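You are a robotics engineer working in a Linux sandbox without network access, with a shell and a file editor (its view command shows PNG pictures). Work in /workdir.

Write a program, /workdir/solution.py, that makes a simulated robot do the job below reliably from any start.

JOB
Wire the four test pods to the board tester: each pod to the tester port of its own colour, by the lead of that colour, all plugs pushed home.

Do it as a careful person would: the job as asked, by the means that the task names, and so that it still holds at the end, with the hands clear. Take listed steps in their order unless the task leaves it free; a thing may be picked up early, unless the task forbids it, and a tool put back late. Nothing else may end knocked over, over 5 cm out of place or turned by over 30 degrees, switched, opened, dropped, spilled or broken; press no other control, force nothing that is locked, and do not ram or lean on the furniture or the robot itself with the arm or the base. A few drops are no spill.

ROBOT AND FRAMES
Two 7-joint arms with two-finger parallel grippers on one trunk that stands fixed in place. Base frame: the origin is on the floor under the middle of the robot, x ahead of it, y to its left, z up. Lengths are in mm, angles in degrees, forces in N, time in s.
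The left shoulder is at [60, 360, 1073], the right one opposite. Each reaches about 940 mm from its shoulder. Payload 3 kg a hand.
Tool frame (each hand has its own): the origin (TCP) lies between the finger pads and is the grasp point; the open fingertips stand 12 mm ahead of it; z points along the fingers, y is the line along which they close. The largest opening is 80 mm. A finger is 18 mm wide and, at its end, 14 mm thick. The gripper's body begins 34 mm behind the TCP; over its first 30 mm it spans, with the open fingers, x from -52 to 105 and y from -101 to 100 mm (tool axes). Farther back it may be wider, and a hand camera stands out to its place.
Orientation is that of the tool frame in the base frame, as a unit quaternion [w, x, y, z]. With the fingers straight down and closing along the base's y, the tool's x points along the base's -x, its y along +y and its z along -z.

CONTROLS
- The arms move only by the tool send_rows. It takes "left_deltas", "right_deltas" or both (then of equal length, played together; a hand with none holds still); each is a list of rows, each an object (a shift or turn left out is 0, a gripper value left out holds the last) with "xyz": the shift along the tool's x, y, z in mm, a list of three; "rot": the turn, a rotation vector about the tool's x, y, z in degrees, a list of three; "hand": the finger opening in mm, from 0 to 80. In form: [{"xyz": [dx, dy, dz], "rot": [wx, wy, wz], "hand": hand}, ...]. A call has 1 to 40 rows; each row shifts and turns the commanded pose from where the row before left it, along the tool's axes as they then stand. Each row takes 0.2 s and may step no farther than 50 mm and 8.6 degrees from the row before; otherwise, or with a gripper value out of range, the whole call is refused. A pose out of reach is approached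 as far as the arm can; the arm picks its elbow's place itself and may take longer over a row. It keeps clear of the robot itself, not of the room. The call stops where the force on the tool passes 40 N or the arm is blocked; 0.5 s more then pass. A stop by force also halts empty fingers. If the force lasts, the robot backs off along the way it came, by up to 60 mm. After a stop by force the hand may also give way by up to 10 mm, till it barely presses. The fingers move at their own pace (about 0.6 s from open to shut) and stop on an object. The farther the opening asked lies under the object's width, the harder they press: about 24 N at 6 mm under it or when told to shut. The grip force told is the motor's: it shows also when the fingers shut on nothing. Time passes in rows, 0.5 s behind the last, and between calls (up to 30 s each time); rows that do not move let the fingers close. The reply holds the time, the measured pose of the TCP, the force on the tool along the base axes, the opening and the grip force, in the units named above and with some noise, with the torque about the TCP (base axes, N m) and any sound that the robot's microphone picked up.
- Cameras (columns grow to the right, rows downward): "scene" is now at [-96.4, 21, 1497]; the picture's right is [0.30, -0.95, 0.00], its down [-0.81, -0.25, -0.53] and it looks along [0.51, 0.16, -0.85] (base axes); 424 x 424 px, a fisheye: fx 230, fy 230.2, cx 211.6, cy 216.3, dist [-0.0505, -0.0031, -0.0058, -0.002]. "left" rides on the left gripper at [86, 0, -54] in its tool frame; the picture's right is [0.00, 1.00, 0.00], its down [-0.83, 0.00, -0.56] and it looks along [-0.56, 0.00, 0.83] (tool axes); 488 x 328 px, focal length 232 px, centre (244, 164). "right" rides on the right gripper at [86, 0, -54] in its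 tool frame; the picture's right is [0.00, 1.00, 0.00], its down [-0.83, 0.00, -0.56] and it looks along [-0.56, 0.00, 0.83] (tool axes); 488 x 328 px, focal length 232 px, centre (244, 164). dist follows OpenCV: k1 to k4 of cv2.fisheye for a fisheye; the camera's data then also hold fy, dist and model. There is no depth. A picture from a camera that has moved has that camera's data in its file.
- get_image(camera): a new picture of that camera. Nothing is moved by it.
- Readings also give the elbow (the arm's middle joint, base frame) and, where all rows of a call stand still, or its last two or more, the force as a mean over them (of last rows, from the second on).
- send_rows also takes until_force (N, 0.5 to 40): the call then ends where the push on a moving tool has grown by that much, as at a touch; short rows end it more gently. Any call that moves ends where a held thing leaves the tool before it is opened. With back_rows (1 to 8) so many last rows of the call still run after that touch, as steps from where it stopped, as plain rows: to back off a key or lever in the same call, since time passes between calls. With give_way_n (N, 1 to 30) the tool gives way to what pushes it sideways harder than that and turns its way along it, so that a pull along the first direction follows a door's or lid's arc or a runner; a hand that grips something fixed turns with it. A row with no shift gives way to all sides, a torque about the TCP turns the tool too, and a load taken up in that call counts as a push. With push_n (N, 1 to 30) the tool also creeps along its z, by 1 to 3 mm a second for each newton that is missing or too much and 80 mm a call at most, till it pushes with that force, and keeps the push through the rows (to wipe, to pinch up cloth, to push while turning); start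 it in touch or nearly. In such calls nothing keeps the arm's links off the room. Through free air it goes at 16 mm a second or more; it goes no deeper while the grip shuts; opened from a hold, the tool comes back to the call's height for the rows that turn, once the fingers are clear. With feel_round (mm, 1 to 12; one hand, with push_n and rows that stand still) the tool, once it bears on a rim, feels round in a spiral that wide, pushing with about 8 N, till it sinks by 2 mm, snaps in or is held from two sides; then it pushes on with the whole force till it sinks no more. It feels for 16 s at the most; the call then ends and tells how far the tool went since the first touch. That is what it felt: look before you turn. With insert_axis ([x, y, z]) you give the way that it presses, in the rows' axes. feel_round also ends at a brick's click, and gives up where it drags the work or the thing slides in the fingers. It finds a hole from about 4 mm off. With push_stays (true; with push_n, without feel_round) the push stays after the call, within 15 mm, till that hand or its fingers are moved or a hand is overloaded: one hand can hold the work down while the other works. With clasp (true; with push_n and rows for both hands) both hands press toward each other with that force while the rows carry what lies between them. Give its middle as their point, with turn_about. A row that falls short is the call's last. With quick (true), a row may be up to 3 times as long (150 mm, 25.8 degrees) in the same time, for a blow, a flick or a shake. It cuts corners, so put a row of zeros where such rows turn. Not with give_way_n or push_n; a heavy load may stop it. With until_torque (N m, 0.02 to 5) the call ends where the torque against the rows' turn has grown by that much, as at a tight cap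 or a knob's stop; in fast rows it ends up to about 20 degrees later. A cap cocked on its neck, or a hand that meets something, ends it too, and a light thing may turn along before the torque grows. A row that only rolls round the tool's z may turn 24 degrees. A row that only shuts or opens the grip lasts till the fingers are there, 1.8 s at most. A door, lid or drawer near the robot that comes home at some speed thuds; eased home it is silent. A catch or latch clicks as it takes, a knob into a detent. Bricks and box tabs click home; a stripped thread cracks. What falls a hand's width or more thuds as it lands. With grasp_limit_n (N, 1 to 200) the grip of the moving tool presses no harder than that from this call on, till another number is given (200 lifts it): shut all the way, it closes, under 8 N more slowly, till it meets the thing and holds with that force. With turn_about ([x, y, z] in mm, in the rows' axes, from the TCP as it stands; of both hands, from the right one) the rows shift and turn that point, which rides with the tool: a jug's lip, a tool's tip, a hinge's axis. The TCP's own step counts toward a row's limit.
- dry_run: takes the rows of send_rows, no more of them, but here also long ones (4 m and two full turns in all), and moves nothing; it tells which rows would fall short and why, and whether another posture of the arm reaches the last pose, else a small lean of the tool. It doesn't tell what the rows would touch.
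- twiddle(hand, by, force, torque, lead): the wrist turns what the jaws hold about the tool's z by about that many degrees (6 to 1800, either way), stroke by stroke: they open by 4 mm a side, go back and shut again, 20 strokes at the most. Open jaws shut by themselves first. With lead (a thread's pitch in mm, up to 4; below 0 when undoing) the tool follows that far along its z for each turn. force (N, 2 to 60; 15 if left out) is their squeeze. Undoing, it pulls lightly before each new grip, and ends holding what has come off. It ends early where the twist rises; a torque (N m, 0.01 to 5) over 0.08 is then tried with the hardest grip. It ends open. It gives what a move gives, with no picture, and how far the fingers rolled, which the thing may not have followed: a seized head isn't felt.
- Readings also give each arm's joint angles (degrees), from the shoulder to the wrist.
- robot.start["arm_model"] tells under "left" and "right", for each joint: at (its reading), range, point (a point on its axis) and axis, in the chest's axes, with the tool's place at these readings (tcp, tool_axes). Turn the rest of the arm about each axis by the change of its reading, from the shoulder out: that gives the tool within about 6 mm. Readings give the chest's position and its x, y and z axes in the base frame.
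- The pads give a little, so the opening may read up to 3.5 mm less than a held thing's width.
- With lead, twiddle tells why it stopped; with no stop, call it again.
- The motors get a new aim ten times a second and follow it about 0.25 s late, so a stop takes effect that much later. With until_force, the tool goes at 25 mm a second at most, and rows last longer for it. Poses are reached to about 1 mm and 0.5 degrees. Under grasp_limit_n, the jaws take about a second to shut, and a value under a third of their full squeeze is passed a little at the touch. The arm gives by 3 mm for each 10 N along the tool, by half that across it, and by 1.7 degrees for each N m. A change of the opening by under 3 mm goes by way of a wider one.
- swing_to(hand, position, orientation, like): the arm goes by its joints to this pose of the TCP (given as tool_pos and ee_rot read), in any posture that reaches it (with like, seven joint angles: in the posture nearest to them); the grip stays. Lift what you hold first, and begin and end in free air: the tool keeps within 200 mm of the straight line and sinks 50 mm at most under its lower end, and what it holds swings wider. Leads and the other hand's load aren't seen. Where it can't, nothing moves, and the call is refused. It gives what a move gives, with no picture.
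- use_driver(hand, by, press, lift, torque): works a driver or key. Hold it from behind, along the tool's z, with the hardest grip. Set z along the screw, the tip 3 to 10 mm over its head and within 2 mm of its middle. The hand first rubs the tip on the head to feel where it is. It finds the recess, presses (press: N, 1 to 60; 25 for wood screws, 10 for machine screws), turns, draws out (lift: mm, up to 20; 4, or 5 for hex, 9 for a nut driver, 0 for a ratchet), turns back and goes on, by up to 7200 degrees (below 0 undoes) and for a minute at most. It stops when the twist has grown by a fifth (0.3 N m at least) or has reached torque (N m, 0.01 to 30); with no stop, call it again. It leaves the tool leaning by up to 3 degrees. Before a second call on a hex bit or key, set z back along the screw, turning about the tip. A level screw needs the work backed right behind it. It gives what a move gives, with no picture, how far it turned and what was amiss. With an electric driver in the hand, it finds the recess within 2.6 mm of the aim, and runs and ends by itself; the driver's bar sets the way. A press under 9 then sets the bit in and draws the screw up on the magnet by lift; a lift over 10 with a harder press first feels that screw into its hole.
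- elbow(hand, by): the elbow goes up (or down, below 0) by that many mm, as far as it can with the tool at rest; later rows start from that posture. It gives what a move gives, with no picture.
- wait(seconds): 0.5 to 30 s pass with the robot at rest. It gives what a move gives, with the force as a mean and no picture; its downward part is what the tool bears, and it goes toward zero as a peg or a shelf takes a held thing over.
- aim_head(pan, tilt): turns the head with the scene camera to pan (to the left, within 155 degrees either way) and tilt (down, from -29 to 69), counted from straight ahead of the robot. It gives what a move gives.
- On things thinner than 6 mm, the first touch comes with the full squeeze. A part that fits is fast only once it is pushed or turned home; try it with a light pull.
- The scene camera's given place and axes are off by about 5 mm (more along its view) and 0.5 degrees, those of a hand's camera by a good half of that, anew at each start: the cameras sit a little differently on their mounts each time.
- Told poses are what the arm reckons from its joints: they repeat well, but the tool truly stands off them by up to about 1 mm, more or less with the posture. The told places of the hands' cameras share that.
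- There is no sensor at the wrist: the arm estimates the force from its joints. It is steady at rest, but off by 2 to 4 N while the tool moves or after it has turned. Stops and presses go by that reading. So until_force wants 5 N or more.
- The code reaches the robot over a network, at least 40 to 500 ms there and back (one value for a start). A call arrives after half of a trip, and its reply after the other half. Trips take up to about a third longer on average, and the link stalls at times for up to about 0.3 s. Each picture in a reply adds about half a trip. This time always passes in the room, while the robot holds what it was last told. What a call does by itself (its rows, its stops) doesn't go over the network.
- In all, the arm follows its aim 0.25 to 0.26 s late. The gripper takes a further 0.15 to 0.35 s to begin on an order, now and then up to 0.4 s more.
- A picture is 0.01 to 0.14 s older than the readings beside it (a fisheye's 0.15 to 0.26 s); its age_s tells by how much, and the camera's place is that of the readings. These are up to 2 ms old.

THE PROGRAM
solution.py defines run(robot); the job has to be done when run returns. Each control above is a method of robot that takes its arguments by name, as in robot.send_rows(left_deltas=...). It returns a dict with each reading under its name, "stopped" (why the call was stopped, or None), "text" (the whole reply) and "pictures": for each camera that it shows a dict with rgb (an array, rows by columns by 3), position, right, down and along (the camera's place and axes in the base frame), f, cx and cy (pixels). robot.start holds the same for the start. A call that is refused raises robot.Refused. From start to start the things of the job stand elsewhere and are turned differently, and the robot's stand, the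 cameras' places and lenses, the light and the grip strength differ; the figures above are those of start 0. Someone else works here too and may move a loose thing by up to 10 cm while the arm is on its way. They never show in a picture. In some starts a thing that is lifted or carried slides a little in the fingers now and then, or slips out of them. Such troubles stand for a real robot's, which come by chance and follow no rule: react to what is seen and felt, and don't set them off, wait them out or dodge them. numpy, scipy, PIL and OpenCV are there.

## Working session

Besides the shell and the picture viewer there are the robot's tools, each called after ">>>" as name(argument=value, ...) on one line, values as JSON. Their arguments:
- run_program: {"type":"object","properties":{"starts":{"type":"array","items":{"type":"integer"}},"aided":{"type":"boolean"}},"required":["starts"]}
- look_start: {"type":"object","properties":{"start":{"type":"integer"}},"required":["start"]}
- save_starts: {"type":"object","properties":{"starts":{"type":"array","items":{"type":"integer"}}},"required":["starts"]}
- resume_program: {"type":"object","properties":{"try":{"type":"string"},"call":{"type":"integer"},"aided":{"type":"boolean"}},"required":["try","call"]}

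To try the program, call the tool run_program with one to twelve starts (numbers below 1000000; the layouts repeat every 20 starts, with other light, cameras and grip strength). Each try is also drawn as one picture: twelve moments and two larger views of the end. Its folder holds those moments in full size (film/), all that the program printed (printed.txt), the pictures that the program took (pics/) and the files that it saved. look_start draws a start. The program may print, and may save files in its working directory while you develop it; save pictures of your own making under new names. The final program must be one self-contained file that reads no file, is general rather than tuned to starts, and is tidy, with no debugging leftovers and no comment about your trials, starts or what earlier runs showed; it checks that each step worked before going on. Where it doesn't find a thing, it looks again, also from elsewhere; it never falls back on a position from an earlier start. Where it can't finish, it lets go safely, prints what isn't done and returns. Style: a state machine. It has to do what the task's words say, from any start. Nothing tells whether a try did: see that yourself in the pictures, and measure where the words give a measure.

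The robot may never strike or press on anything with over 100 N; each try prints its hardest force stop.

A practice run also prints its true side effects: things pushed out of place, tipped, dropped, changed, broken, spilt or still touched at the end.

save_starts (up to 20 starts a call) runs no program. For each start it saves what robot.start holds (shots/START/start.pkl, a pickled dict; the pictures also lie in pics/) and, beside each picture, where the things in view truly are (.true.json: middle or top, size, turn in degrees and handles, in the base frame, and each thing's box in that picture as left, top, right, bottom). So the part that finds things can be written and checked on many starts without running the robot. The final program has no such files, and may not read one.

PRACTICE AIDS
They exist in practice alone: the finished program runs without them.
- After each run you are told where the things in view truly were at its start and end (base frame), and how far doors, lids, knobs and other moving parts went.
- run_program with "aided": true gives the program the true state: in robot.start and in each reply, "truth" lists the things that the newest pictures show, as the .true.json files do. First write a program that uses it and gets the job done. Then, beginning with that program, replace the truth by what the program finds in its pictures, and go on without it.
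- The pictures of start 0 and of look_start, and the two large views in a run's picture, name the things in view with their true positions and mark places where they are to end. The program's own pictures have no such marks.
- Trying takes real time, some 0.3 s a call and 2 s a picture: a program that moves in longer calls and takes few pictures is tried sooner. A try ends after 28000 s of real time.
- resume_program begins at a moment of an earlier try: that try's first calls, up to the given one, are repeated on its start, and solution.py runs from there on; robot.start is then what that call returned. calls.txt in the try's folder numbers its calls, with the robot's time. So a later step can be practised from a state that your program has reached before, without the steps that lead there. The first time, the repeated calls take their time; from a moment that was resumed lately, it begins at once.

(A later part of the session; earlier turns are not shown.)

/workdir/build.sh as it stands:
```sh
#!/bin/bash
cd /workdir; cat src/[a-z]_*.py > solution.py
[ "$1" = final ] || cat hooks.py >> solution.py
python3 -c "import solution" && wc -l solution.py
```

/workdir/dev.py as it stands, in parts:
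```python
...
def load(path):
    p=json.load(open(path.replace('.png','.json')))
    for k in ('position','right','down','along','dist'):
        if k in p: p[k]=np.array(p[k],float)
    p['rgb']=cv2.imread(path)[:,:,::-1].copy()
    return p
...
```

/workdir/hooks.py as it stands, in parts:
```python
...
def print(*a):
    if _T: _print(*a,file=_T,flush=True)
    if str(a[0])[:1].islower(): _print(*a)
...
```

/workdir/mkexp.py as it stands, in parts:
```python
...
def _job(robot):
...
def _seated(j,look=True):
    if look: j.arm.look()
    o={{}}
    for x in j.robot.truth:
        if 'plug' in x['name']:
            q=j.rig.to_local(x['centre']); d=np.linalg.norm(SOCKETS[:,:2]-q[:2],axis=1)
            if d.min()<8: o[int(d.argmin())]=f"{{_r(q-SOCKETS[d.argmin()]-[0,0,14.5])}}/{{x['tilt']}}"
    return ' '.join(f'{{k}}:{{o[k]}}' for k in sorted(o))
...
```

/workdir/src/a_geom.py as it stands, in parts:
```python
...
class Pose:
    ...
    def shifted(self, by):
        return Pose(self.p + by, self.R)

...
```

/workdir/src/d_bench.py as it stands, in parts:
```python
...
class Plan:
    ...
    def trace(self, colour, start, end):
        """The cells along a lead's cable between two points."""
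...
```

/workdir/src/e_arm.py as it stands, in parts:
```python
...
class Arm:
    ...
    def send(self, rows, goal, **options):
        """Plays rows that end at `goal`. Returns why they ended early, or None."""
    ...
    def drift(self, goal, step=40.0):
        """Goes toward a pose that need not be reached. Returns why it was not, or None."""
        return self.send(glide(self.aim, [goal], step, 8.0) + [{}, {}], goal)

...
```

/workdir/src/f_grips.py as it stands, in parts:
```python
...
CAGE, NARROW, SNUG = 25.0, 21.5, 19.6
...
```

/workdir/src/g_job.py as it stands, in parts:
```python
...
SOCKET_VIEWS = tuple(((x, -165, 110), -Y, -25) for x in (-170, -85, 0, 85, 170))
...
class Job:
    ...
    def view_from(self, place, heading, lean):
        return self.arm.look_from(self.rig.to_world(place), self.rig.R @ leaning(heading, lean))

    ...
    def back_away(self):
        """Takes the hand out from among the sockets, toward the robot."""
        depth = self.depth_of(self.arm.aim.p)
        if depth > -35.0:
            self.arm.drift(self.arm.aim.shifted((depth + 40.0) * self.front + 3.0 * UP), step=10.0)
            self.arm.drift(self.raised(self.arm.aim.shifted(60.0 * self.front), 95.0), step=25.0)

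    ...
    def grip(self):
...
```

```bash
cd /workdir && ./build.sh && cat > t12.py <<'E'
import glob,re,sys,numpy as np
rows=[]
for f in sorted(glob.glob('runs/04[6-9]_*/trace.txt')+glob.glob('runs/05[12]_*/trace.txt')):
    T=open(f).read(); L=T.split('\n'); col=None; done=set(); got=None
    for i,l in enumerate(L):
        m=re.match(r'CHOOSE>GRIP #\d+ p\d+ t\d+ (\w+) (\w+)',l)
        if m: col=m.groups()
        if 'feel_round' in l:
            if col[1]=='4' and got is None and {'3','5'}<=done:
                held=[x for x in L[max(0,i-8):i] if 'held p' in x]; h=re.search(r'p(\d+) \[(.*?)\] tcp in plug (\[.*?\]) lean (\S+) w (\S+)',held[-1])
                off=eval(re.search(r'off (\[.*?\])',L[i-1]).group(1)); at=eval(re.search(r'at (\[.*?\])',l).group(1))
                got=[f[14:17],float(h.group(5)),*eval(h.group(3)),float(h.group(4)),off[2],at[1]]
            if 'snap' in l: done.add(col[1])
    t=[re.search(r'seat \w+ %s score.*?tilt \[(.*?),'%x,T) for x in ('-16.0','48.0')]
    if got and all(t): rows.append(got+[float(x.group(1)) for x in t])
rows.sort(key=lambda r:r[1])
for r in rows: print(*r, '<<' if r[6]>10 else '')
E
python3 t12.py
```

```text
1716 solution.py
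267 15.6 -5.3 0.4 10.8 50.4 1.0 -6.2 7.8 -7.2 
155 16.0 -4.7 -0.0 11.4 50.8 24.8 -4.6 2.4 -7.7 <<
140 16.1 -5.2 0.3 11.6 50.4 1.8 -3.2 6.9 -6.4 
158 16.1 -6.0 -0.9 11.0 48.5 2.4 -2.9 7.4 -9.4 
171 16.1 -4.4 1.0 12.0 49.6 0.8 -3.3 -3.0 -0.4 
200 16.2 -3.0 0.4 9.8 49.8 1.6 -1.9 9.2 -9.5 
207 16.2 -5.0 0.4 10.1 49.3 -0.0 -0.6 6.1 -6.7 
210 16.2 -4.1 0.9 9.7 49.4 1.3 -2.5 6.5 -8.0 
215 16.2 -5.7 -0.9 10.9 50.7 2.2 -1.3 7.0 -8.7 
241 16.2 -5.6 0.1 12.1 49.9 0.7 -2.8 6.3 -8.3 
244 16.2 -5.6 -0.6 10.4 49.6 0.9 -1.8 -0.8 -1.2 
257 16.2 -5.1 0.2 10.4 48.3 3.2 -0.7 5.3 -7.2 
258 16.2 -5.1 0.3 10.8 50.4 1.1 -2.0 -0.3 -0.7 
259 16.2 -5.9 -0.9 10.8 50.1 1.1 -1.5 -0.7 -1.5 
147 16.2 -3.9 0.4 10.9 49.7 2.3 -2.1 1.8 -2.8 
153 16.2 -5.4 0.2 11.7 49.8 2.2 -2.2 8.1 -8.8 
208 16.3 -4.3 0.6 10.4 50.0 0.8 -2.6 7.1 -7.2 
212 16.3 -5.2 0.2 12.1 49.7 1.6 -3.6 10.0 -2.9 
203 16.3 -4.1 0.4 10.3 49.8 4.1 -2.6 0.7 -2.0 
243 16.3 -4.4 0.4 11.1 50.7 2.0 -1.9 4.9 -4.9 
256 16.3 -5.6 0.0 10.5 50.3 0.9 -1.3 6.7 -7.5 
142 16.3 -5.2 0.1 9.7 50.0 28.0 -3.2 2.7 1.7 <<
150 16.3 -4.5 0.4 10.8 50.5 0.7 -2.2 0.1 -1.0 
157 16.3 -5.8 -1.0 10.8 50.5 1.6 -1.3 0.2 -1.4 
166 16.3 -6.0 -0.7 10.3 51.0 1.5 -1.2 0.2 -0.9 
260 16.3 -5.0 -0.0 10.6 49.1 2.1 -0.9 0.9 -1.7 
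268 16.3 -5.4 0.4 11.2 50.3 0.9 -2.0 7.6 -8.1 
271 16.3 -6.4 0.3 11.8 50.4 1.1 -2.5 2.9 -5.9 
272 16.3 -5.3 0.8 10.6 51.9 8.0 -2.2 7.3 -7.2 
275 16.3 -5.1 0.0 10.7 49.6 1.4 -2.1 3.7 -3.0 
278 16.3 -5.2 0.5 9.9 48.7 2.4 -1.6 6.6 -7.1 
211 16.4 -5.7 -0.0 10.0 51.1 3.1 -2.6 6.5 -8.5 
218 16.4 -4.2 0.4 11.3 50.9 0.5 -2.0 2.9 -4.0 
220 16.4 -5.6 0.5 10.4 50.0 8.7 -2.3 1.4 -1.3 
230 16.4 -4.5 0.1 11.2 49.8 26.6 -8.9 1.3 -2.4 <<
245 16.4 -5.6 0.6 10.2 51.4 1.2 -1.4 8.6 -7.6 
151 16.4 -4.2 1.0 9.1 50.1 1.5 -1.2 4.4 -6.4 
163 16.4 -4.2 0.5 10.5 48.7 1.3 -1.5 -0.7 -1.4 
270 16.4 -4.8 0.6 11.3 48.6 21.8 -7.5 8.1 -6.2 <<
273 16.4 -6.5 -0.6 9.9 49.9 1.0 -1.0 6.3 -8.3 
213 16.5 -4.5 0.0 11.0 50.4 2.2 -2.3 4.1 -7.3 
205 16.5 -4.2 1.2 10.7 50.4 1.4 -2.1 4.3 -5.0 
246 16.5 -6.3 -0.5 10.7 49.6 0.8 -1.7 6.2 -6.3 
247 16.5 -5.4 -0.7 10.4 51.0 1.0 -0.5 1.0 -3.9 
144 16.5 -7.9 -0.6 10.1 51.7 2.1 0.6 4.9 -3.5 
162 16.5 -5.1 -0.4 10.9 49.8 0.5 -1.6 5.9 -3.8 
263 16.5 -5.8 -0.4 11.2 49.9 1.3 -2.3 5.0 -6.3 
216 16.6 -4.8 0.4 10.7 51.4 1.6 -1.4 3.8 -5.1 
242 16.6 -4.2 1.7 10.3 48.9 2.5 -4.9 -0.4 -1.1 
```

```bash
cd /workdir; cat > body.py <<'E'
def exp(robot):
    j=_job(robot); j.seated={0,1,2,3,5,6}; j.lead='white'; arm=j.arm
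    f=lambda t:print(t,' '.join(x for x in _seated(j).split('  ')).split(' 3:')[1].split(' 6:')[0],'w',arm.opening)
    f('snapped')
    arm.grip(SNUG); f('opened')
    j.back_away(); f('away')
E
grep -n "feel_round" runs/052_start268/trace.txt | cut -c1-110
```

```text
23:   #64 ['push_n', 'feel_round', 'insert_axis'] at [-48.3, -2.6, 49.1] off  F [0.0, 1.0, 0.0] w 16.3 snap st
40:   #94 ['push_n', 'feel_round', 'insert_axis'] at [131.7, -11.5, 41.8] off  F [-1.0, 2.0, 0.0] w 16.3 snap 
71:   #164 ['push_n', 'feel_round', 'insert_axis'] at [47.9, -3.8, 47.4] off  F [-1.0, -2.0, 1.0] w 16.3 snap 
88:   #194 ['push_n', 'feel_round', 'insert_axis'] at [-132.2, -13.1, 42.5] off  F [-0.0, -0.0, 1.0] w 16.3 sn
112:   #244 ['push_n', 'feel_round', 'insert_axis'] at [-16.2, -3.7, 46.3] off  F [-0.0, 1.0, 0.0] w 16.3 snap
129:   #274 ['push_n', 'feel_round', 'insert_axis'] at [-190.4, -12.2, 42.9] off  F [1.0, 0.0, 3.0] w 16.3 sna
143:   #297 ['push_n', 'feel_round', 'insert_axis'] at [15.8, -2.0, 46.9] off  F [0.0, -2.0, 1.0] w 16.3 snap 
160:   #327 ['push_n', 'feel_round', 'insert_axis'] at [189.5, -13.6, 41.7] off  F [-0.0, 1.0, 3.0] w 16.1 sna
```

```bash
cd /workdir && cat > body.py <<'E'
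def exp(robot):
    j=_job(robot); j.seated={0,1,2,3,5,6}; j.lead='white'; arm=j.arm
    f=lambda t:print(t,_seated(j).split(' 3:')[1].split(' 6:')[0],'w',arm.opening)
    f('snapped')
    for w in (20.2,):
        arm.grip(w); f(f'opened {w}')
    arm.grip(19.6); f('then 19.6')
E
python3 mkexp.py 052_start268 body.py
```

```text
(no output)
```

>>> resume_program(try="052_start268", call=297, aided=true)

```text
start 268: the program ran to its end; ended at 488 s after 6 calls; force stops 0; side effects: test lead yellow b is still touched; picture: runs/055_start268/film.png
truly, at the start (base frame, mm): white lead middle [601.0, -64.0, 763.0]; white plug middle [487.0, 62.0, 765.0], turned -138.0 degrees; white plug middle [716.0, -191.0, 765.0], turned -138.0 degrees; red lead middle [653.0, -47.0, 763.0]; red plug middle [533.0, 74.0, 765.0], turned -135.0 degrees; red plug middle [772.0, -169.0, 765.0], turned -135.0 degrees; yellow lead middle [740.0, -47.0, 764.0]; yellow plug middle [622.0, 74.0, 766.0], turned -135.0 degrees; yellow plug middle [858.0, -169.0, 765.0], turned -137.0 degrees; blue lead middle [667.0, 54.0, 763.0]; blue plug middle [538.0, 162.0, 765.0], turned -125.0 degrees; blue plug middle [789.0, -65.0, 765.0], turned -138.0 degrees; hand brush middle [827.0, 234.0, 799.0], turned 143.0 degrees
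truly, at the end (base frame, mm): white lead middle [767.0, -44.0, 807.0]; white plug middle [747.0, 53.0, 803.0], turned -45.0 degrees; white plug middle [721.0, -187.0, 765.0], turned 158.0 degrees; red lead middle [660.0, 156.0, 879.0]; red plug middle [595.0, 191.0, 797.0], turned -45.0 degrees; red plug middle [722.0, 77.0, 804.0], turned 135.0 degrees; yellow lead middle [720.0, 109.0, 870.0]; yellow plug middle [636.0, 150.0, 797.0], turned -45.0 degrees; yellow plug middle [772.0, 27.0, 804.0], turned 135.0 degrees; blue lead middle [777.0, 49.0, 873.0]; blue plug middle [701.0, 98.0, 803.0], turned -46.0 degrees; blue plug middle [823.0, -36.0, 796.0], turned 135.0 degrees; hand brush middle [827.0, 234.0, 799.0], turned 143.0 degrees; scorched mouse shell middle [1047.0, -85.0, 774.0], turned 107.0 degrees
snapped [-0.4, -1.2, -0.1]/1 4:[-0.6, -0.5, -0.1]/2 5:[-0.1, -1.9, -0.1]/1 w 16.3
opened 20.2 [-3.2, -1.2, 0.9]/9 4:[-0.6, -0.5, -0.1]/1 5:[3.5, -1.2, 0.9]/10 w 20.2
then 19.6 [-3.2, -1.2, 0.9]/8 4:[-0.6, -0.5, -0.1]/1 5:[3.5, -1.2, 0.9]/10 w 20.2
```

```bash
cd /workdir && cat > body.py <<'E'
def exp(robot):
    j=_job(robot); j.seated={0,1,2,3,5,6}; j.lead='white'; arm=j.arm
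    f=lambda t:print(t,_seated(j).split(' 3:')[1].split(' 6:')[0],'w',arm.opening,arm.reply['right_finger_force'])
    arm.grip(0.0,force=1.0); arm.send([{}]*4,arm.aim); f('light')
    for k in range(3):
        arm.drift(arm.aim.shifted(5.0*j.front),step=2.5); f(f'back {5*k+5}')
    arm.grip(SNUG); f('opened')
    j.back_away(); j.arm.grip(80.0); j.view_from(*SOCKET_VIEWS[2]); f('away')
E
python3 mkexp.py 052_start268 body.py
```

```text
(no output)
```

>>> resume_program(try="052_start268", call=297, aided=true)

```text
start 268: the program ran to its end; ended at 503 s after 18 calls; force stops 0; side effects: none; picture: runs/056_start268/film.png
truly, at the start (base frame, mm): white lead middle [601.0, -64.0, 763.0]; white plug middle [487.0, 62.0, 765.0], turned -138.0 degrees; white plug middle [716.0, -191.0, 765.0], turned -138.0 degrees; red lead middle [653.0, -47.0, 763.0]; red plug middle [533.0, 74.0, 765.0], turned -135.0 degrees; red plug middle [772.0, -169.0, 765.0], turned -135.0 degrees; yellow lead middle [740.0, -47.0, 764.0]; yellow plug middle [622.0, 74.0, 766.0], turned -135.0 degrees; yellow plug middle [858.0, -169.0, 765.0], turned -137.0 degrees; blue lead middle [667.0, 54.0, 763.0]; blue plug middle [538.0, 162.0, 765.0], turned -125.0 degrees; blue plug middle [789.0, -65.0, 765.0], turned -138.0 degrees; hand brush middle [827.0, 234.0, 799.0], turned 143.0 degrees
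truly, at the end (base frame, mm): white lead middle [768.0, -45.0, 804.0]; white plug middle [746.0, 51.0, 803.0], turned -45.0 degrees; red lead middle [664.0, 151.0, 878.0]; red plug middle [595.0, 191.0, 797.0], turned -45.0 degrees; red plug middle [724.0, 75.0, 803.0], turned 135.0 degrees; yellow lead middle [716.0, 116.0, 870.0]; yellow plug middle [636.0, 150.0, 797.0], turned -45.0 degrees; yellow plug middle [769.0, 29.0, 803.0], turned 135.0 degrees; blue lead middle [778.0, 49.0, 873.0]; blue plug middle [701.0, 98.0, 803.0], turned -46.0 degrees; blue plug middle [823.0, -36.0, 796.0], turned 135.0 degrees; hand brush middle [827.0, 234.0, 799.0], turned 143.0 degrees; scorched mouse shell middle [1047.0, -85.0, 774.0], turned 107.0 degrees
light [-0.4, -1.2, -0.1]/1 4:[-0.6, -0.5, -0.1]/2 5:[-0.1, -1.9, -0.1]/1 w 16.9 2.6
back 5 [-0.4, -1.2, -0.1]/1 4:[0.1, -2.6, -0.1]/5 5:[-0.1, -1.9, -0.1]/1 w 16.9 3.0
back 10 [-0.4, -1.2, -0.1]/1 4:[0.1, -4.0, -0.1]/7 5:[-0.1, -1.9, -0.1]/1 w 16.9 2.6
back 15 [-0.4, -1.2, -0.1]/1 4:[0.1, -2.6, -0.1]/5 5:[-0.1, -1.9, -0.1]/1 w 11.8 0.0
opened [-0.4, -1.2, -0.1]/1 4:[0.1, -2.6, -0.1]/5 5:[-0.1, -1.9, -0.1]/1 w 19.9 0.1
away [-0.4, -1.2, -0.1]/1 4:[0.1, -2.6, -0.1]/5 5:[-0.1, -1.9, -0.1]/1 w 79.6 0.1
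```

```bash
cd /workdir && cat > body.py <<'E'
def exp(robot):
    j=_job(robot); j.seated={0,1,2,3,5,6}; j.lead='white'; arm=j.arm
    f=lambda t:print(t,_seated(j).split(' 3:')[1].split(' 6:')[0],'w',arm.opening,arm.reply['right_finger_force'])
    arm.grip(17.6); f('17.6')
    arm.drift(arm.aim.shifted(15.0*j.front),step=5); f('back')
    j.back_away(); j.arm.grip(80.0); j.view_from(*SOCKET_VIEWS[2]); f('away')
E
python3 mkexp.py 052_start268 body.py
```

```text
(no output)
```

>>> resume_program(try="052_start268", call=297, aided=true)

```text
start 268: the program ran to its end; ended at 497 s after 11 calls; force stops 0; side effects: none; picture: runs/057_start268/film.png
truly, at the start (base frame, mm): white lead middle [601.0, -64.0, 763.0]; white plug middle [487.0, 62.0, 765.0], turned -138.0 degrees; white plug middle [716.0, -191.0, 765.0], turned -138.0 degrees; red lead middle [653.0, -47.0, 763.0]; red plug middle [533.0, 74.0, 765.0], turned -135.0 degrees; red plug middle [772.0, -169.0, 765.0], turned -135.0 degrees; yellow lead middle [740.0, -47.0, 764.0]; yellow plug middle [622.0, 74.0, 766.0], turned -135.0 degrees; yellow plug middle [858.0, -169.0, 765.0], turned -137.0 degrees; blue lead middle [667.0, 54.0, 763.0]; blue plug middle [538.0, 162.0, 765.0], turned -125.0 degrees; blue plug middle [789.0, -65.0, 765.0], turned -138.0 degrees; hand brush middle [827.0, 234.0, 799.0], turned 143.0 degrees
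truly, at the end (base frame, mm): white lead middle [767.0, -44.0, 807.0]; white plug middle [747.0, 52.0, 803.0], turned -44.0 degrees; red lead middle [660.0, 156.0, 879.0]; red plug middle [595.0, 191.0, 797.0], turned -45.0 degrees; red plug middle [722.0, 77.0, 804.0], turned 135.0 degrees; yellow lead middle [720.0, 109.0, 870.0]; yellow plug middle [636.0, 150.0, 797.0], turned -45.0 degrees; yellow plug middle [772.0, 27.0, 804.0], turned 135.0 degrees; blue lead middle [777.0, 49.0, 873.0]; blue plug middle [701.0, 98.0, 803.0], turned -46.0 degrees; blue plug middle [823.0, -36.0, 796.0], turned 135.0 degrees; hand brush middle [827.0, 234.0, 799.0], turned 143.0 degrees; scorched mouse shell middle [1047.0, -85.0, 774.0], turned 107.0 degrees
back [-3.2, -1.2, 0.9]/9 4:[0.1, -1.2, -0.1]/1 5:[3.5, -1.2, 0.9]/10 w 17.2 0.0
away [-3.2, -1.2, 0.9]/9 4:[0.1, -1.2, -0.1]/1 5:[3.5, -1.2, 0.9]/10 w 79.6 0.1
```

```bash
cd /workdir && cat > body.py <<'E'
def exp(robot):
    j=_job(robot); j.seated={0,1,2,3,5,6}; j.lead='white'; arm=j.arm
    f=lambda t:print(t,_seated(j).split(' 3:')[1].split(' 6:')[0],'w',arm.opening,arm.reply['right_finger_force'])
    arm.grip(19.6,force=1.0); f('open')
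    arm.send([{}]*4,arm.aim); f('later')
    j.back_away(); j.arm.grip(80.0); j.view_from(*SOCKET_VIEWS[2]); f('away')
E
python3 mkexp.py 052_start268 body.py
```

```text
(no output)
```

>>> resume_program(try="052_start268", call=297, aided=true)

```text
start 268: the program ran to its end; ended at 497 s after 11 calls; force stops 0; side effects: none; picture: runs/058_start268/film.png
truly, at the start (base frame, mm): white lead middle [601.0, -64.0, 763.0]; white plug middle [487.0, 62.0, 765.0], turned -138.0 degrees; white plug middle [716.0, -191.0, 765.0], turned -138.0 degrees; red lead middle [653.0, -47.0, 763.0]; red plug middle [533.0, 74.0, 765.0], turned -135.0 degrees; red plug middle [772.0, -169.0, 765.0], turned -135.0 degrees; yellow lead middle [740.0, -47.0, 764.0]; yellow plug middle [622.0, 74.0, 766.0], turned -135.0 degrees; yellow plug middle [858.0, -169.0, 765.0], turned -137.0 degrees; blue lead middle [667.0, 54.0, 763.0]; blue plug middle [538.0, 162.0, 765.0], turned -125.0 degrees; blue plug middle [789.0, -65.0, 765.0], turned -138.0 degrees; hand brush middle [827.0, 234.0, 799.0], turned 143.0 degrees
truly, at the end (base frame, mm): white lead middle [767.0, -44.0, 807.0]; white plug middle [747.0, 53.0, 803.0], turned -45.0 degrees; red lead middle [660.0, 156.0, 879.0]; red plug middle [595.0, 191.0, 797.0], turned -45.0 degrees; red plug middle [722.0, 77.0, 804.0], turned 135.0 degrees; yellow lead middle [720.0, 109.0, 870.0]; yellow plug middle [636.0, 150.0, 797.0], turned -45.0 degrees; yellow plug middle [772.0, 27.0, 804.0], turned 135.0 degrees; blue lead middle [777.0, 49.0, 873.0]; blue plug middle [701.0, 98.0, 803.0], turned -46.0 degrees; blue plug middle [823.0, -36.0, 796.0], turned 135.0 degrees; hand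 brush middle [827.0, 234.0, 799.0], turned 143.0 degrees; scorched mouse shell middle [1047.0, -85.0, 774.0], turned 107.0 degrees
open [-3.2, -1.2, 0.9]/9 4:[-0.6, -0.5, -0.1]/1 5:[3.5, -1.2, 0.9]/10 w 18.4 0.2
later [-3.2, -1.2, 0.9]/9 4:[-0.6, -0.5, -0.1]/1 5:[3.5, -1.2, 0.9]/10 w 18.9 0.1
away [-3.2, -1.2, 0.9]/9 4:[-0.6, -0.5, -0.1]/1 5:[3.5, -1.2, 0.9]/10 w 79.6 0.1
```

```bash
cd /workdir && cat > body.py <<'E'
def exp(robot):
    j=_job(robot); j.seated={0,1,2,3,5,6}; j.lead='white'; arm=j.arm
    f=lambda t:print(t,_seated(j).split(' 3:')[1].split(' 6:')[0],'w',arm.opening,arm.reply['right_finger_force'])
    arm.grip(0.0,force=1.0); f('light')
    arm.drift(arm.aim.shifted(0.0*j.front)); 
    arm.grip(20.0); f('open')
    print(robot.log[-2][2]['text'][:600])
E
python3 mkexp.py 052_start268 body.py; python3 - <<'E'
import pickle
for n in ('052_start268','052_start260','048_start244','048_start259','052_start267','052_start278','048_start241','048_start242'):
    s,log=pickle.load(open(f'/workdir/runs/{n}/log.pkl','rb'))
    o=[(log[i-1][2]['right_width'],log[i-1][2]['right_finger_force'],r['right_width'],round(r['time_s']-log[i-1][2]['time_s'],1)) for i,(a,k,r,p) in enumerate(log) if a=='send_rows' and k.get('right_deltas',[{}])[0].get('hand')==19.6]
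    print(n,o[4:7])
E
```

```text
052_start268 [(16.3, 28.6, 19.2, 1.6), (16.3, 29.0, 19.3, 1.7), (16.3, 28.9, 19.3, 1.6)]
052_start260 [(16.3, 33.1, 19.2, 1.6), (16.3, 32.8, 19.2, 1.6), (16.3, 33.0, 19.1, 1.7)]
048_start244 [(16.2, 36.4, 20.0, 1.5), (15.9, 36.6, 20.0, 1.5), (16.2, 36.1, 18.9, 1.5)]
048_start259 [(15.8, 44.8, 19.8, 1.5), (16.2, 44.9, 19.1, 1.5), (16.2, 44.6, 18.7, 1.5)]
052_start267 [(16.2, 39.3, 19.2, 1.7), (16.2, 39.6, 19.2, 1.7), (15.6, 39.4, 19.6, 1.7)]
052_start278 [(16.3, 35.5, 19.2, 1.5), (16.3, 36.0, 19.2, 1.7), (16.3, 36.2, 19.2, 1.5)]
048_start241 [(16.2, 39.3, 19.1, 1.0), (16.2, 38.6, 19.1, 1.5), (16.2, 39.1, 19.1, 1.5)]
048_start242 [(16.6, 23.2, 19.4, 1.7), (16.6, 22.9, 19.4, 1.7), (16.3, 23.4, 18.7, 1.7)]
```

>>> resume_program(try="052_start268", call=297, aided=true)

```text
start 268: the program ran to its end; ended at 489 s after 6 calls; force stops 0; side effects: none; picture: runs/059_start268/film.png
truly, at the start (base frame, mm): white lead middle [601.0, -64.0, 763.0]; white plug middle [487.0, 62.0, 765.0], turned -138.0 degrees; white plug middle [716.0, -191.0, 765.0], turned -138.0 degrees; red lead middle [653.0, -47.0, 763.0]; red plug middle [533.0, 74.0, 765.0], turned -135.0 degrees; red plug middle [772.0, -169.0, 765.0], turned -135.0 degrees; yellow lead middle [740.0, -47.0, 764.0]; yellow plug middle [622.0, 74.0, 766.0], turned -135.0 degrees; yellow plug middle [858.0, -169.0, 765.0], turned -137.0 degrees; blue lead middle [667.0, 54.0, 763.0]; blue plug middle [538.0, 162.0, 765.0], turned -125.0 degrees; blue plug middle [789.0, -65.0, 765.0], turned -138.0 degrees; hand brush middle [827.0, 234.0, 799.0], turned 143.0 degrees
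truly, at the end (base frame, mm): white lead middle [767.0, -44.0, 808.0]; white plug middle [747.0, 53.0, 803.0], turned -45.0 degrees; red lead middle [661.0, 156.0, 879.0]; red plug middle [595.0, 191.0, 797.0], turned -45.0 degrees; red plug middle [722.0, 77.0, 804.0], turned 134.0 degrees; yellow lead middle [719.0, 109.0, 870.0]; yellow plug middle [636.0, 150.0, 797.0], turned -45.0 degrees; yellow plug middle [771.0, 28.0, 804.0], turned 135.0 degrees; blue lead middle [777.0, 49.0, 874.0]; blue plug middle [701.0, 98.0, 803.0], turned -46.0 degrees; blue plug middle [823.0, -36.0, 796.0], turned 135.0 degrees; hand brush middle [827.0, 234.0, 799.0], turned 143.0 degrees; scorched mouse shell middle [1047.0, -85.0, 774.0], turned 107.0 degrees
light [-0.4, -1.2, -0.1]/1 4:[-0.6, -0.5, -0.1]/2 5:[-0.1, -1.9, -0.1]/1 w 16.9 3.3
open [-3.2, -1.2, 0.9]/7 4:[-0.6, -0.5, -0.1]/2 5:[2.1, -1.2, 0.9]/9 w 19.9 0.0
time_s: 489.1
left_tool_pos: [331.5, 560.2, 1130.5]
left_ee_rot: [0.0, 0.0, 1.0, 0.0]
left_contact_force: [-0.2, -1.0, -1.0]
left_mean force: [-0.45, -1.41, -1.06]
left_torque: [0.41, 0.11, 0.11]
left_width: 80.0
left_finger_force: 0.0
left_joint angles: [-11.3, -43.5, -20.3, 146.5, -14.3, 75.6, -22.6]
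left_elbow: [-104.0, 356.9, 1356.1]
right_tool_pos: [740.3, 45.5, 807.6]
right_ee_rot: [0.319, -0.36, 0.866, 0.134]
right_contact_force: [-1.4, -0.1, 0.7]
right_mean force: [-1.47, -0.83, 1.28]
right_torque: [0.03, -0.03, -0.09]
right_width: 19.9
right_finger_force: 0.0
right_joint angles: [9.6,
```

```bash
cd /workdir
./build.sh final && cp -r src bak/src_060 && awk 'length>120' solution.py; python3 -m pyflakes solution.py 2>&1 | head; python3 - <<'E'
import re,ast,glob,pickle,numpy as np
s=open('/workdir/solution.py').read()
names=set(re.findall(r'^\s*def (\w+)|^([A-Z_]+(?:, [A-Z_]+)*) =|^class (\w+)',s,re.M))
for t in names:
    for n in ''.join(t).split(', '):
        if len(re.findall(r'\b'+n+r'\b',s))<2 and not re.search(r'\b'+n.upper()+r' = enum',s): print('unused',n)
print(re.findall(r'open\(|truth|pickle|trace\.txt|import \w+',s))
d=[np.linalg.norm(np.array(pickle.load(open(f,'rb'))[0]['left_tool_pos'])-[330,560,1130]) for f in glob.glob('/workdir/runs/0[45]*/log.pkl') if 'left_tool_pos' in pickle.load(open(f,'rb'))[0]]
print(len(d),max(d))
E
grep -n "#" solution.py | grep -v "enum.auto\|# ----" | cut -c1-150
```

```text
1643 solution.py
python3.13: No module named pyflakes
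unused __matmul__
unused run
['import enum', 'import itertools', 'import re', 'import Counter', 'import dataclass', 'import cv2', 'import numpy', 'import ndimage', 'import least_squares', 'import csgraph', 'import cKDTree', 'import Rotation']
88 477.9023854303303
152:# Sockets in the rig's frame: x along the row, y away from the robot, z up from the bench.
304:# A plug's frame lies in the middle of its body: x toward the tip, y across its width.
589:# In the rig's frame: its plate's half length and front edge, and the bench's left end.
784:# A loose plug lies well between SLACK and TAUT from the socket of its other end: much nearer,
785:# the cable's twist turns it over. LEAD is a lead's length between the middles of its plugs.
788:# How far its cable may draw a loose plug toward the rig.
869:# Only LOW leaves room for the camera at the socket. STEEP is turned into it with the plug held;
870:# the others serve to move a plug.
996:    wired: set = None       # the sockets that will be filled when it is next taken
998:    across: str = None      # the lead that it is to be lifted over
1010:# Views: the camera's place in the rig's frame, its side's heading and the fingers' lean.
1017:# How far a fit may stray from its guess: along, then about the plug's axes.
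1021:# The fingertips' way across and up from the top of a plug that they roll over.
1023:# How far a seated plug may lean along the row and across it, and stand prouder than the others,
1024:# before and after it has been pressed.
1027:# The most setbacks, tasks and preparing moves for a lead, and grips in one place, rolls and presses for a plug.
```

```bash
cd /workdir && grep -n "10" src/g_job.py | head -40 && sed -n 1,140p src/g_job.py
```

```text
45:LOOKOUTS = ((400, 100, 1180), (370, -100, 1180), (500, 0, 1230), (420, 250, 1200), (500, -250, 1200))
47:RIG_VIEWS = (((160, -110, 205), -Y, 10), ((0, -110, 205), -Y, 10), ((-160, -110, 205), -Y, 10),
52:SOCKET_VIEWS = tuple(((x, -165, 110), -Y, -25) for x in (-170, -85, 0, 85, 170))
56:IN_SOCKET = (2.0, 3.0, 3.0, 3.0, 8.0, 10.0)
248:            tether = Tether(seat, SLACK, TAUT + 10.0, self.side_of(second.p, first.p))
314:            place = drawn(plug.p + way, task.tether.end, task.tether.most + 10.0)
364:        if self.arm.touch(tool, 10.0) and self.arm.pose.p[2] > tool.p[2] + 2.5:
371:            self.arm.drift(self.arm.aim.shifted((depth + 40.0) * self.front + 3.0 * UP), step=10.0)
381:            if overhang > 10.0 and len(self.seated) > 1:
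391:        self.robot.send_rows(left_deltas=[{"xyz": ((LEFT_PARK - left.p) @ left.R / 10).tolist()}] * 10)
446:        arm.touch(end.shifted(shift), 10.0)
516:        arm.move(top.shifted(6.0 * UP), step=10.0)
608:        elif task is not None and task.held is not None and self.depth_of(arm.aim.p) > -100.0:
617:        self.arm.drift(self.raised(self.arm.aim, 100.0))
649:        arm.move(entry.shifted(18.0 * self.front), entry, step=10.0)
664:            name = f"{colour} {'pod' if abs(SOCKETS[socket, 0]) > 100 else 'port of the tester'}"


# ---------------------------------------------------------------- the job

class State(enum.Enum):
    SURVEY = enum.auto()    # find the sockets and calibrate the camera on them
    CHOOSE = enum.auto()    # look at the bench, pick a plug and a way to get at it
    PUSH = enum.auto()      # push a plug to where it can be taken
    GRIP = enum.auto()      # take a lying plug
    STAGE = enum.auto()     # put it down where the hand has room
    TILT = enum.auto()      # lower the hand round it
    LAY_FLAT = enum.auto()  # roll over a plug that stands on its narrow side
    CARRY = enum.auto()     # turn it upright and bring it over its socket
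    INSERT = enum.auto()    # push it home
    RELEASE = enum.auto()   # let go and back away
    UNPLUG = enum.auto()    # take a seated plug out again
    TOW = enum.auto()       # pull a lead's stray end into the open
    RECOVER = enum.auto()   # get clear after a setback
    CHECK = enum.auto()     # look at all seated plugs
    PRESS = enum.auto()     # set one straight and press it home
    FINISH = enum.auto()
    DONE = enum.auto()


@dataclass
class Task:
    """The plug in work. Without a socket it is only to be moved."""
    colour: str
    plug: Pose
    tether: Tether
    socket: int = None
    wired: set = None       # the sockets that will be filled when it is next taken
    depth: float = CLEAR_OF_RIG
    across: str = None      # the lead that it is to be lifted over
    tow: bool = False
    grip: Grip = None
    push: tuple = None
    held: Pose = None
    aside: float = 0.0
    misses: int = 0
    setting_down: bool = False


LEFT_PARK = np.array([330.0, 560.0, 1130.0])
LOOKOUTS = ((400, 100, 1180), (370, -100, 1180), (500, 0, 1230), (420, 250, 1200), (500, -250, 1200))
# Views: the camera's place in the rig's frame, its side's heading and the fingers' lean.
RIG_VIEWS = (((160, -110, 205), -Y, 10), ((0, -110, 205), -Y, 10), ((-160, -110, 205), -Y, 10),
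             ((-120, -40, 225), -X, 25), ((20, -40, 225), -X, 25), ((0, -190, 150), -Y, -25),
             ((-20, -40, 225), X, 25), ((120, -40, 225), X, 25))
BENCH_VIEWS = tuple(((x, -150, 240), -Y, 14) for x in (-170, 0, 170))
OTHER_BENCH_VIEWS = tuple(((x, -185, 190), -Y, 14) for x in (-220, -90, 90, 250))
SOCKET_VIEWS = tuple(((x, -165, 110), -Y, -25) for x in (-170, -85, 0, 85, 170))
# How far a fit may stray from its guess: along, then about the plug's axes.
NEARBY = (5.0, 5.0, 2.0, 6.0, 6.0, 15.0)
IN_HAND = (5.0, 2.0, 1.0, 1.5, 2.0, 3.0)
IN_SOCKET = (2.0, 3.0, 3.0, 3.0, 8.0, 10.0)
# The fingertips' way across and up from the top of a plug that they roll over.
ROLLING = ((0.0, -2.5), (6.0, -2.0), (13.0, -3.5), (23.0, -8.5), (27.0, -8.5), (27.0, 0.0))
# How far a seated plug may lean along the row and across it, and stand prouder than the others,
# before and after it has been pressed.
STRAIGHT, PASSABLE = (2.2, 5.0, 0.6), (4.0, 6.0, 1.0)
TRAVEL_HEIGHT = 160.0
# The most setbacks, tasks and preparing moves for a lead, and grips in one place, rolls and presses for a plug.
MOST_SETBACKS, MOST_TASKS, MOST_MOVES = 12, 24, 5
MOST_GRIPS, MOST_ROLLS, MOST_PRESSES = 3, 4, 3


class Job:
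    def __init__(self, robot):
        self.robot, self.arm = robot, Arm(robot)
        self.rig = self.colours = self.plan = self.task = self.lead = None
        self.seated, self.crossings, self.tried = set(), [], []
        self.loose, self.routes, self.strays, self.doubtful = {}, {}, {}, {}
        self.setbacks, self.tasks_begun, self.postponed = Counter(), Counter(), Counter()
        self.moves, self.rolls, self.presses = Counter(), Counter(), Counter()

    def step(self, state):
        try:
            return getattr(self, state.name.lower())()
        except (Setback, self.robot.Refused) as setback:
            print(f"{state.name.lower()}: {setback}")
            self.setbacks[self.lead] += 1
            if state is State.FINISH:
                return State.DONE
            return State.RECOVER if self.colours and self.setbacks[self.lead] < 2 * MOST_SETBACKS else State.FINISH

    # ---- what is known

    @property
    def bench(self):
        return self.rig.p[2]

    @property
    def front(self):
        return -self.rig.R[:, 1]

    def depth_of(self, point):
        return self.rig.to_local(point)[1]

    def socket_place(self, socket):
        return self.rig.to_world(SOCKETS[socket])

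    def sockets(self, colour):
        return [socket for socket, name in enumerate(self.colours) if name == colour]

    def empty_sockets(self, colour):
        return [socket for socket in self.sockets(colour) if socket not in self.seated]

    def lacks_plug(self, colour):
        return len(self.loose[colour]) < len(self.empty_sockets(colour))

    def anchor(self, colour):
        """A socket that the lead is already plugged into, or None."""
        return min(self.seated.intersection(self.sockets(colour)), default=None)

    def room(self, beside, wired=None):
        """The room among the loose leads but those of the colours `beside`,
        now or once the sockets `wired` are filled."""
        filled = [sorted((wired or self.seated).intersection(self.sockets(colour))) for colour in COLOURS]
        loose = [plug for colour in COLOURS if colour not in beside for plug in self.loose[colour]]
        return Room(self.rig, filled, loose)

    def side_of(self, place, other):
        """The direction along the row in which a place lies from another."""
        return self.rig.R[:, 0] * np.sign((place - other) @ self.rig.R[:, 0])

    def lose(self, socket):
        """Notes that a plug has come out of its socket."""
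        print(f"a {self.colours[socket]} plug has come out")
        self.seated.remove(socket)
        self.strays[self.colours[socket]] = self.socket_place(socket)

    def may_press(self):
        return any(self.presses[socket] < MOST_PRESSES for socket in self.doubtful)

    def holding(self, width):
        return abs(self.arm.opening - width) < 1.5

    # ---- looking
```

```bash
cd /workdir && sed -n 384,402p src/g_job.py
```

```text
            arm.drift(self.raised(arm.aim, TRAVEL_HEIGHT - 20.0))
        return State.CHOOSE

    # ---- states

    def survey(self):
        left = tool_pose(self.robot.start, "left")
        self.robot.send_rows(left_deltas=[{"xyz": ((LEFT_PARK - left.p) @ left.R / 10).tolist()}] * 10)
        for place in LOOKOUTS:
            self.rig = find_rig(self.arm.look_from(np.array(place, float), leaning(-X, 5.0)))
            if self.rig is None:
                continue
            views = [self.view_from(*view) for view in RIG_VIEWS]
            self.rig, mount, counts, spread = calibrate(views, self.rig)
            colours, gains = read_colours(views, self.rig)
            if counts.min() >= 2 and spread < 0.4 and colours:
                self.colours, self.arm.mount, self.arm.gains = colours, mount, gains
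                return State.CHOOSE
        return State.FINISH
```

```bash
cd /workdir && python3 - <<'E'
p='src/g_job.py'
s=open(p).read()
old='''@ left.R / 10).tolist()}] * 10)'''
new='''@ left.R / 16).tolist()}] * 16)'''
assert s.count(old)==1
open(p,'w').write(s.replace(old,new))
E
./build.sh final && python3 -c "import ast;ast.parse(open('solution.py').read())" && wc -l solution.py && cp -r src bak/src_060b && cp solution.py bak/solution_060.py && grep -n "open(\|np.load\|imwrite\|pickle\|truth" solution.py
```

```text
1643 solution.py
1643 solution.py
```

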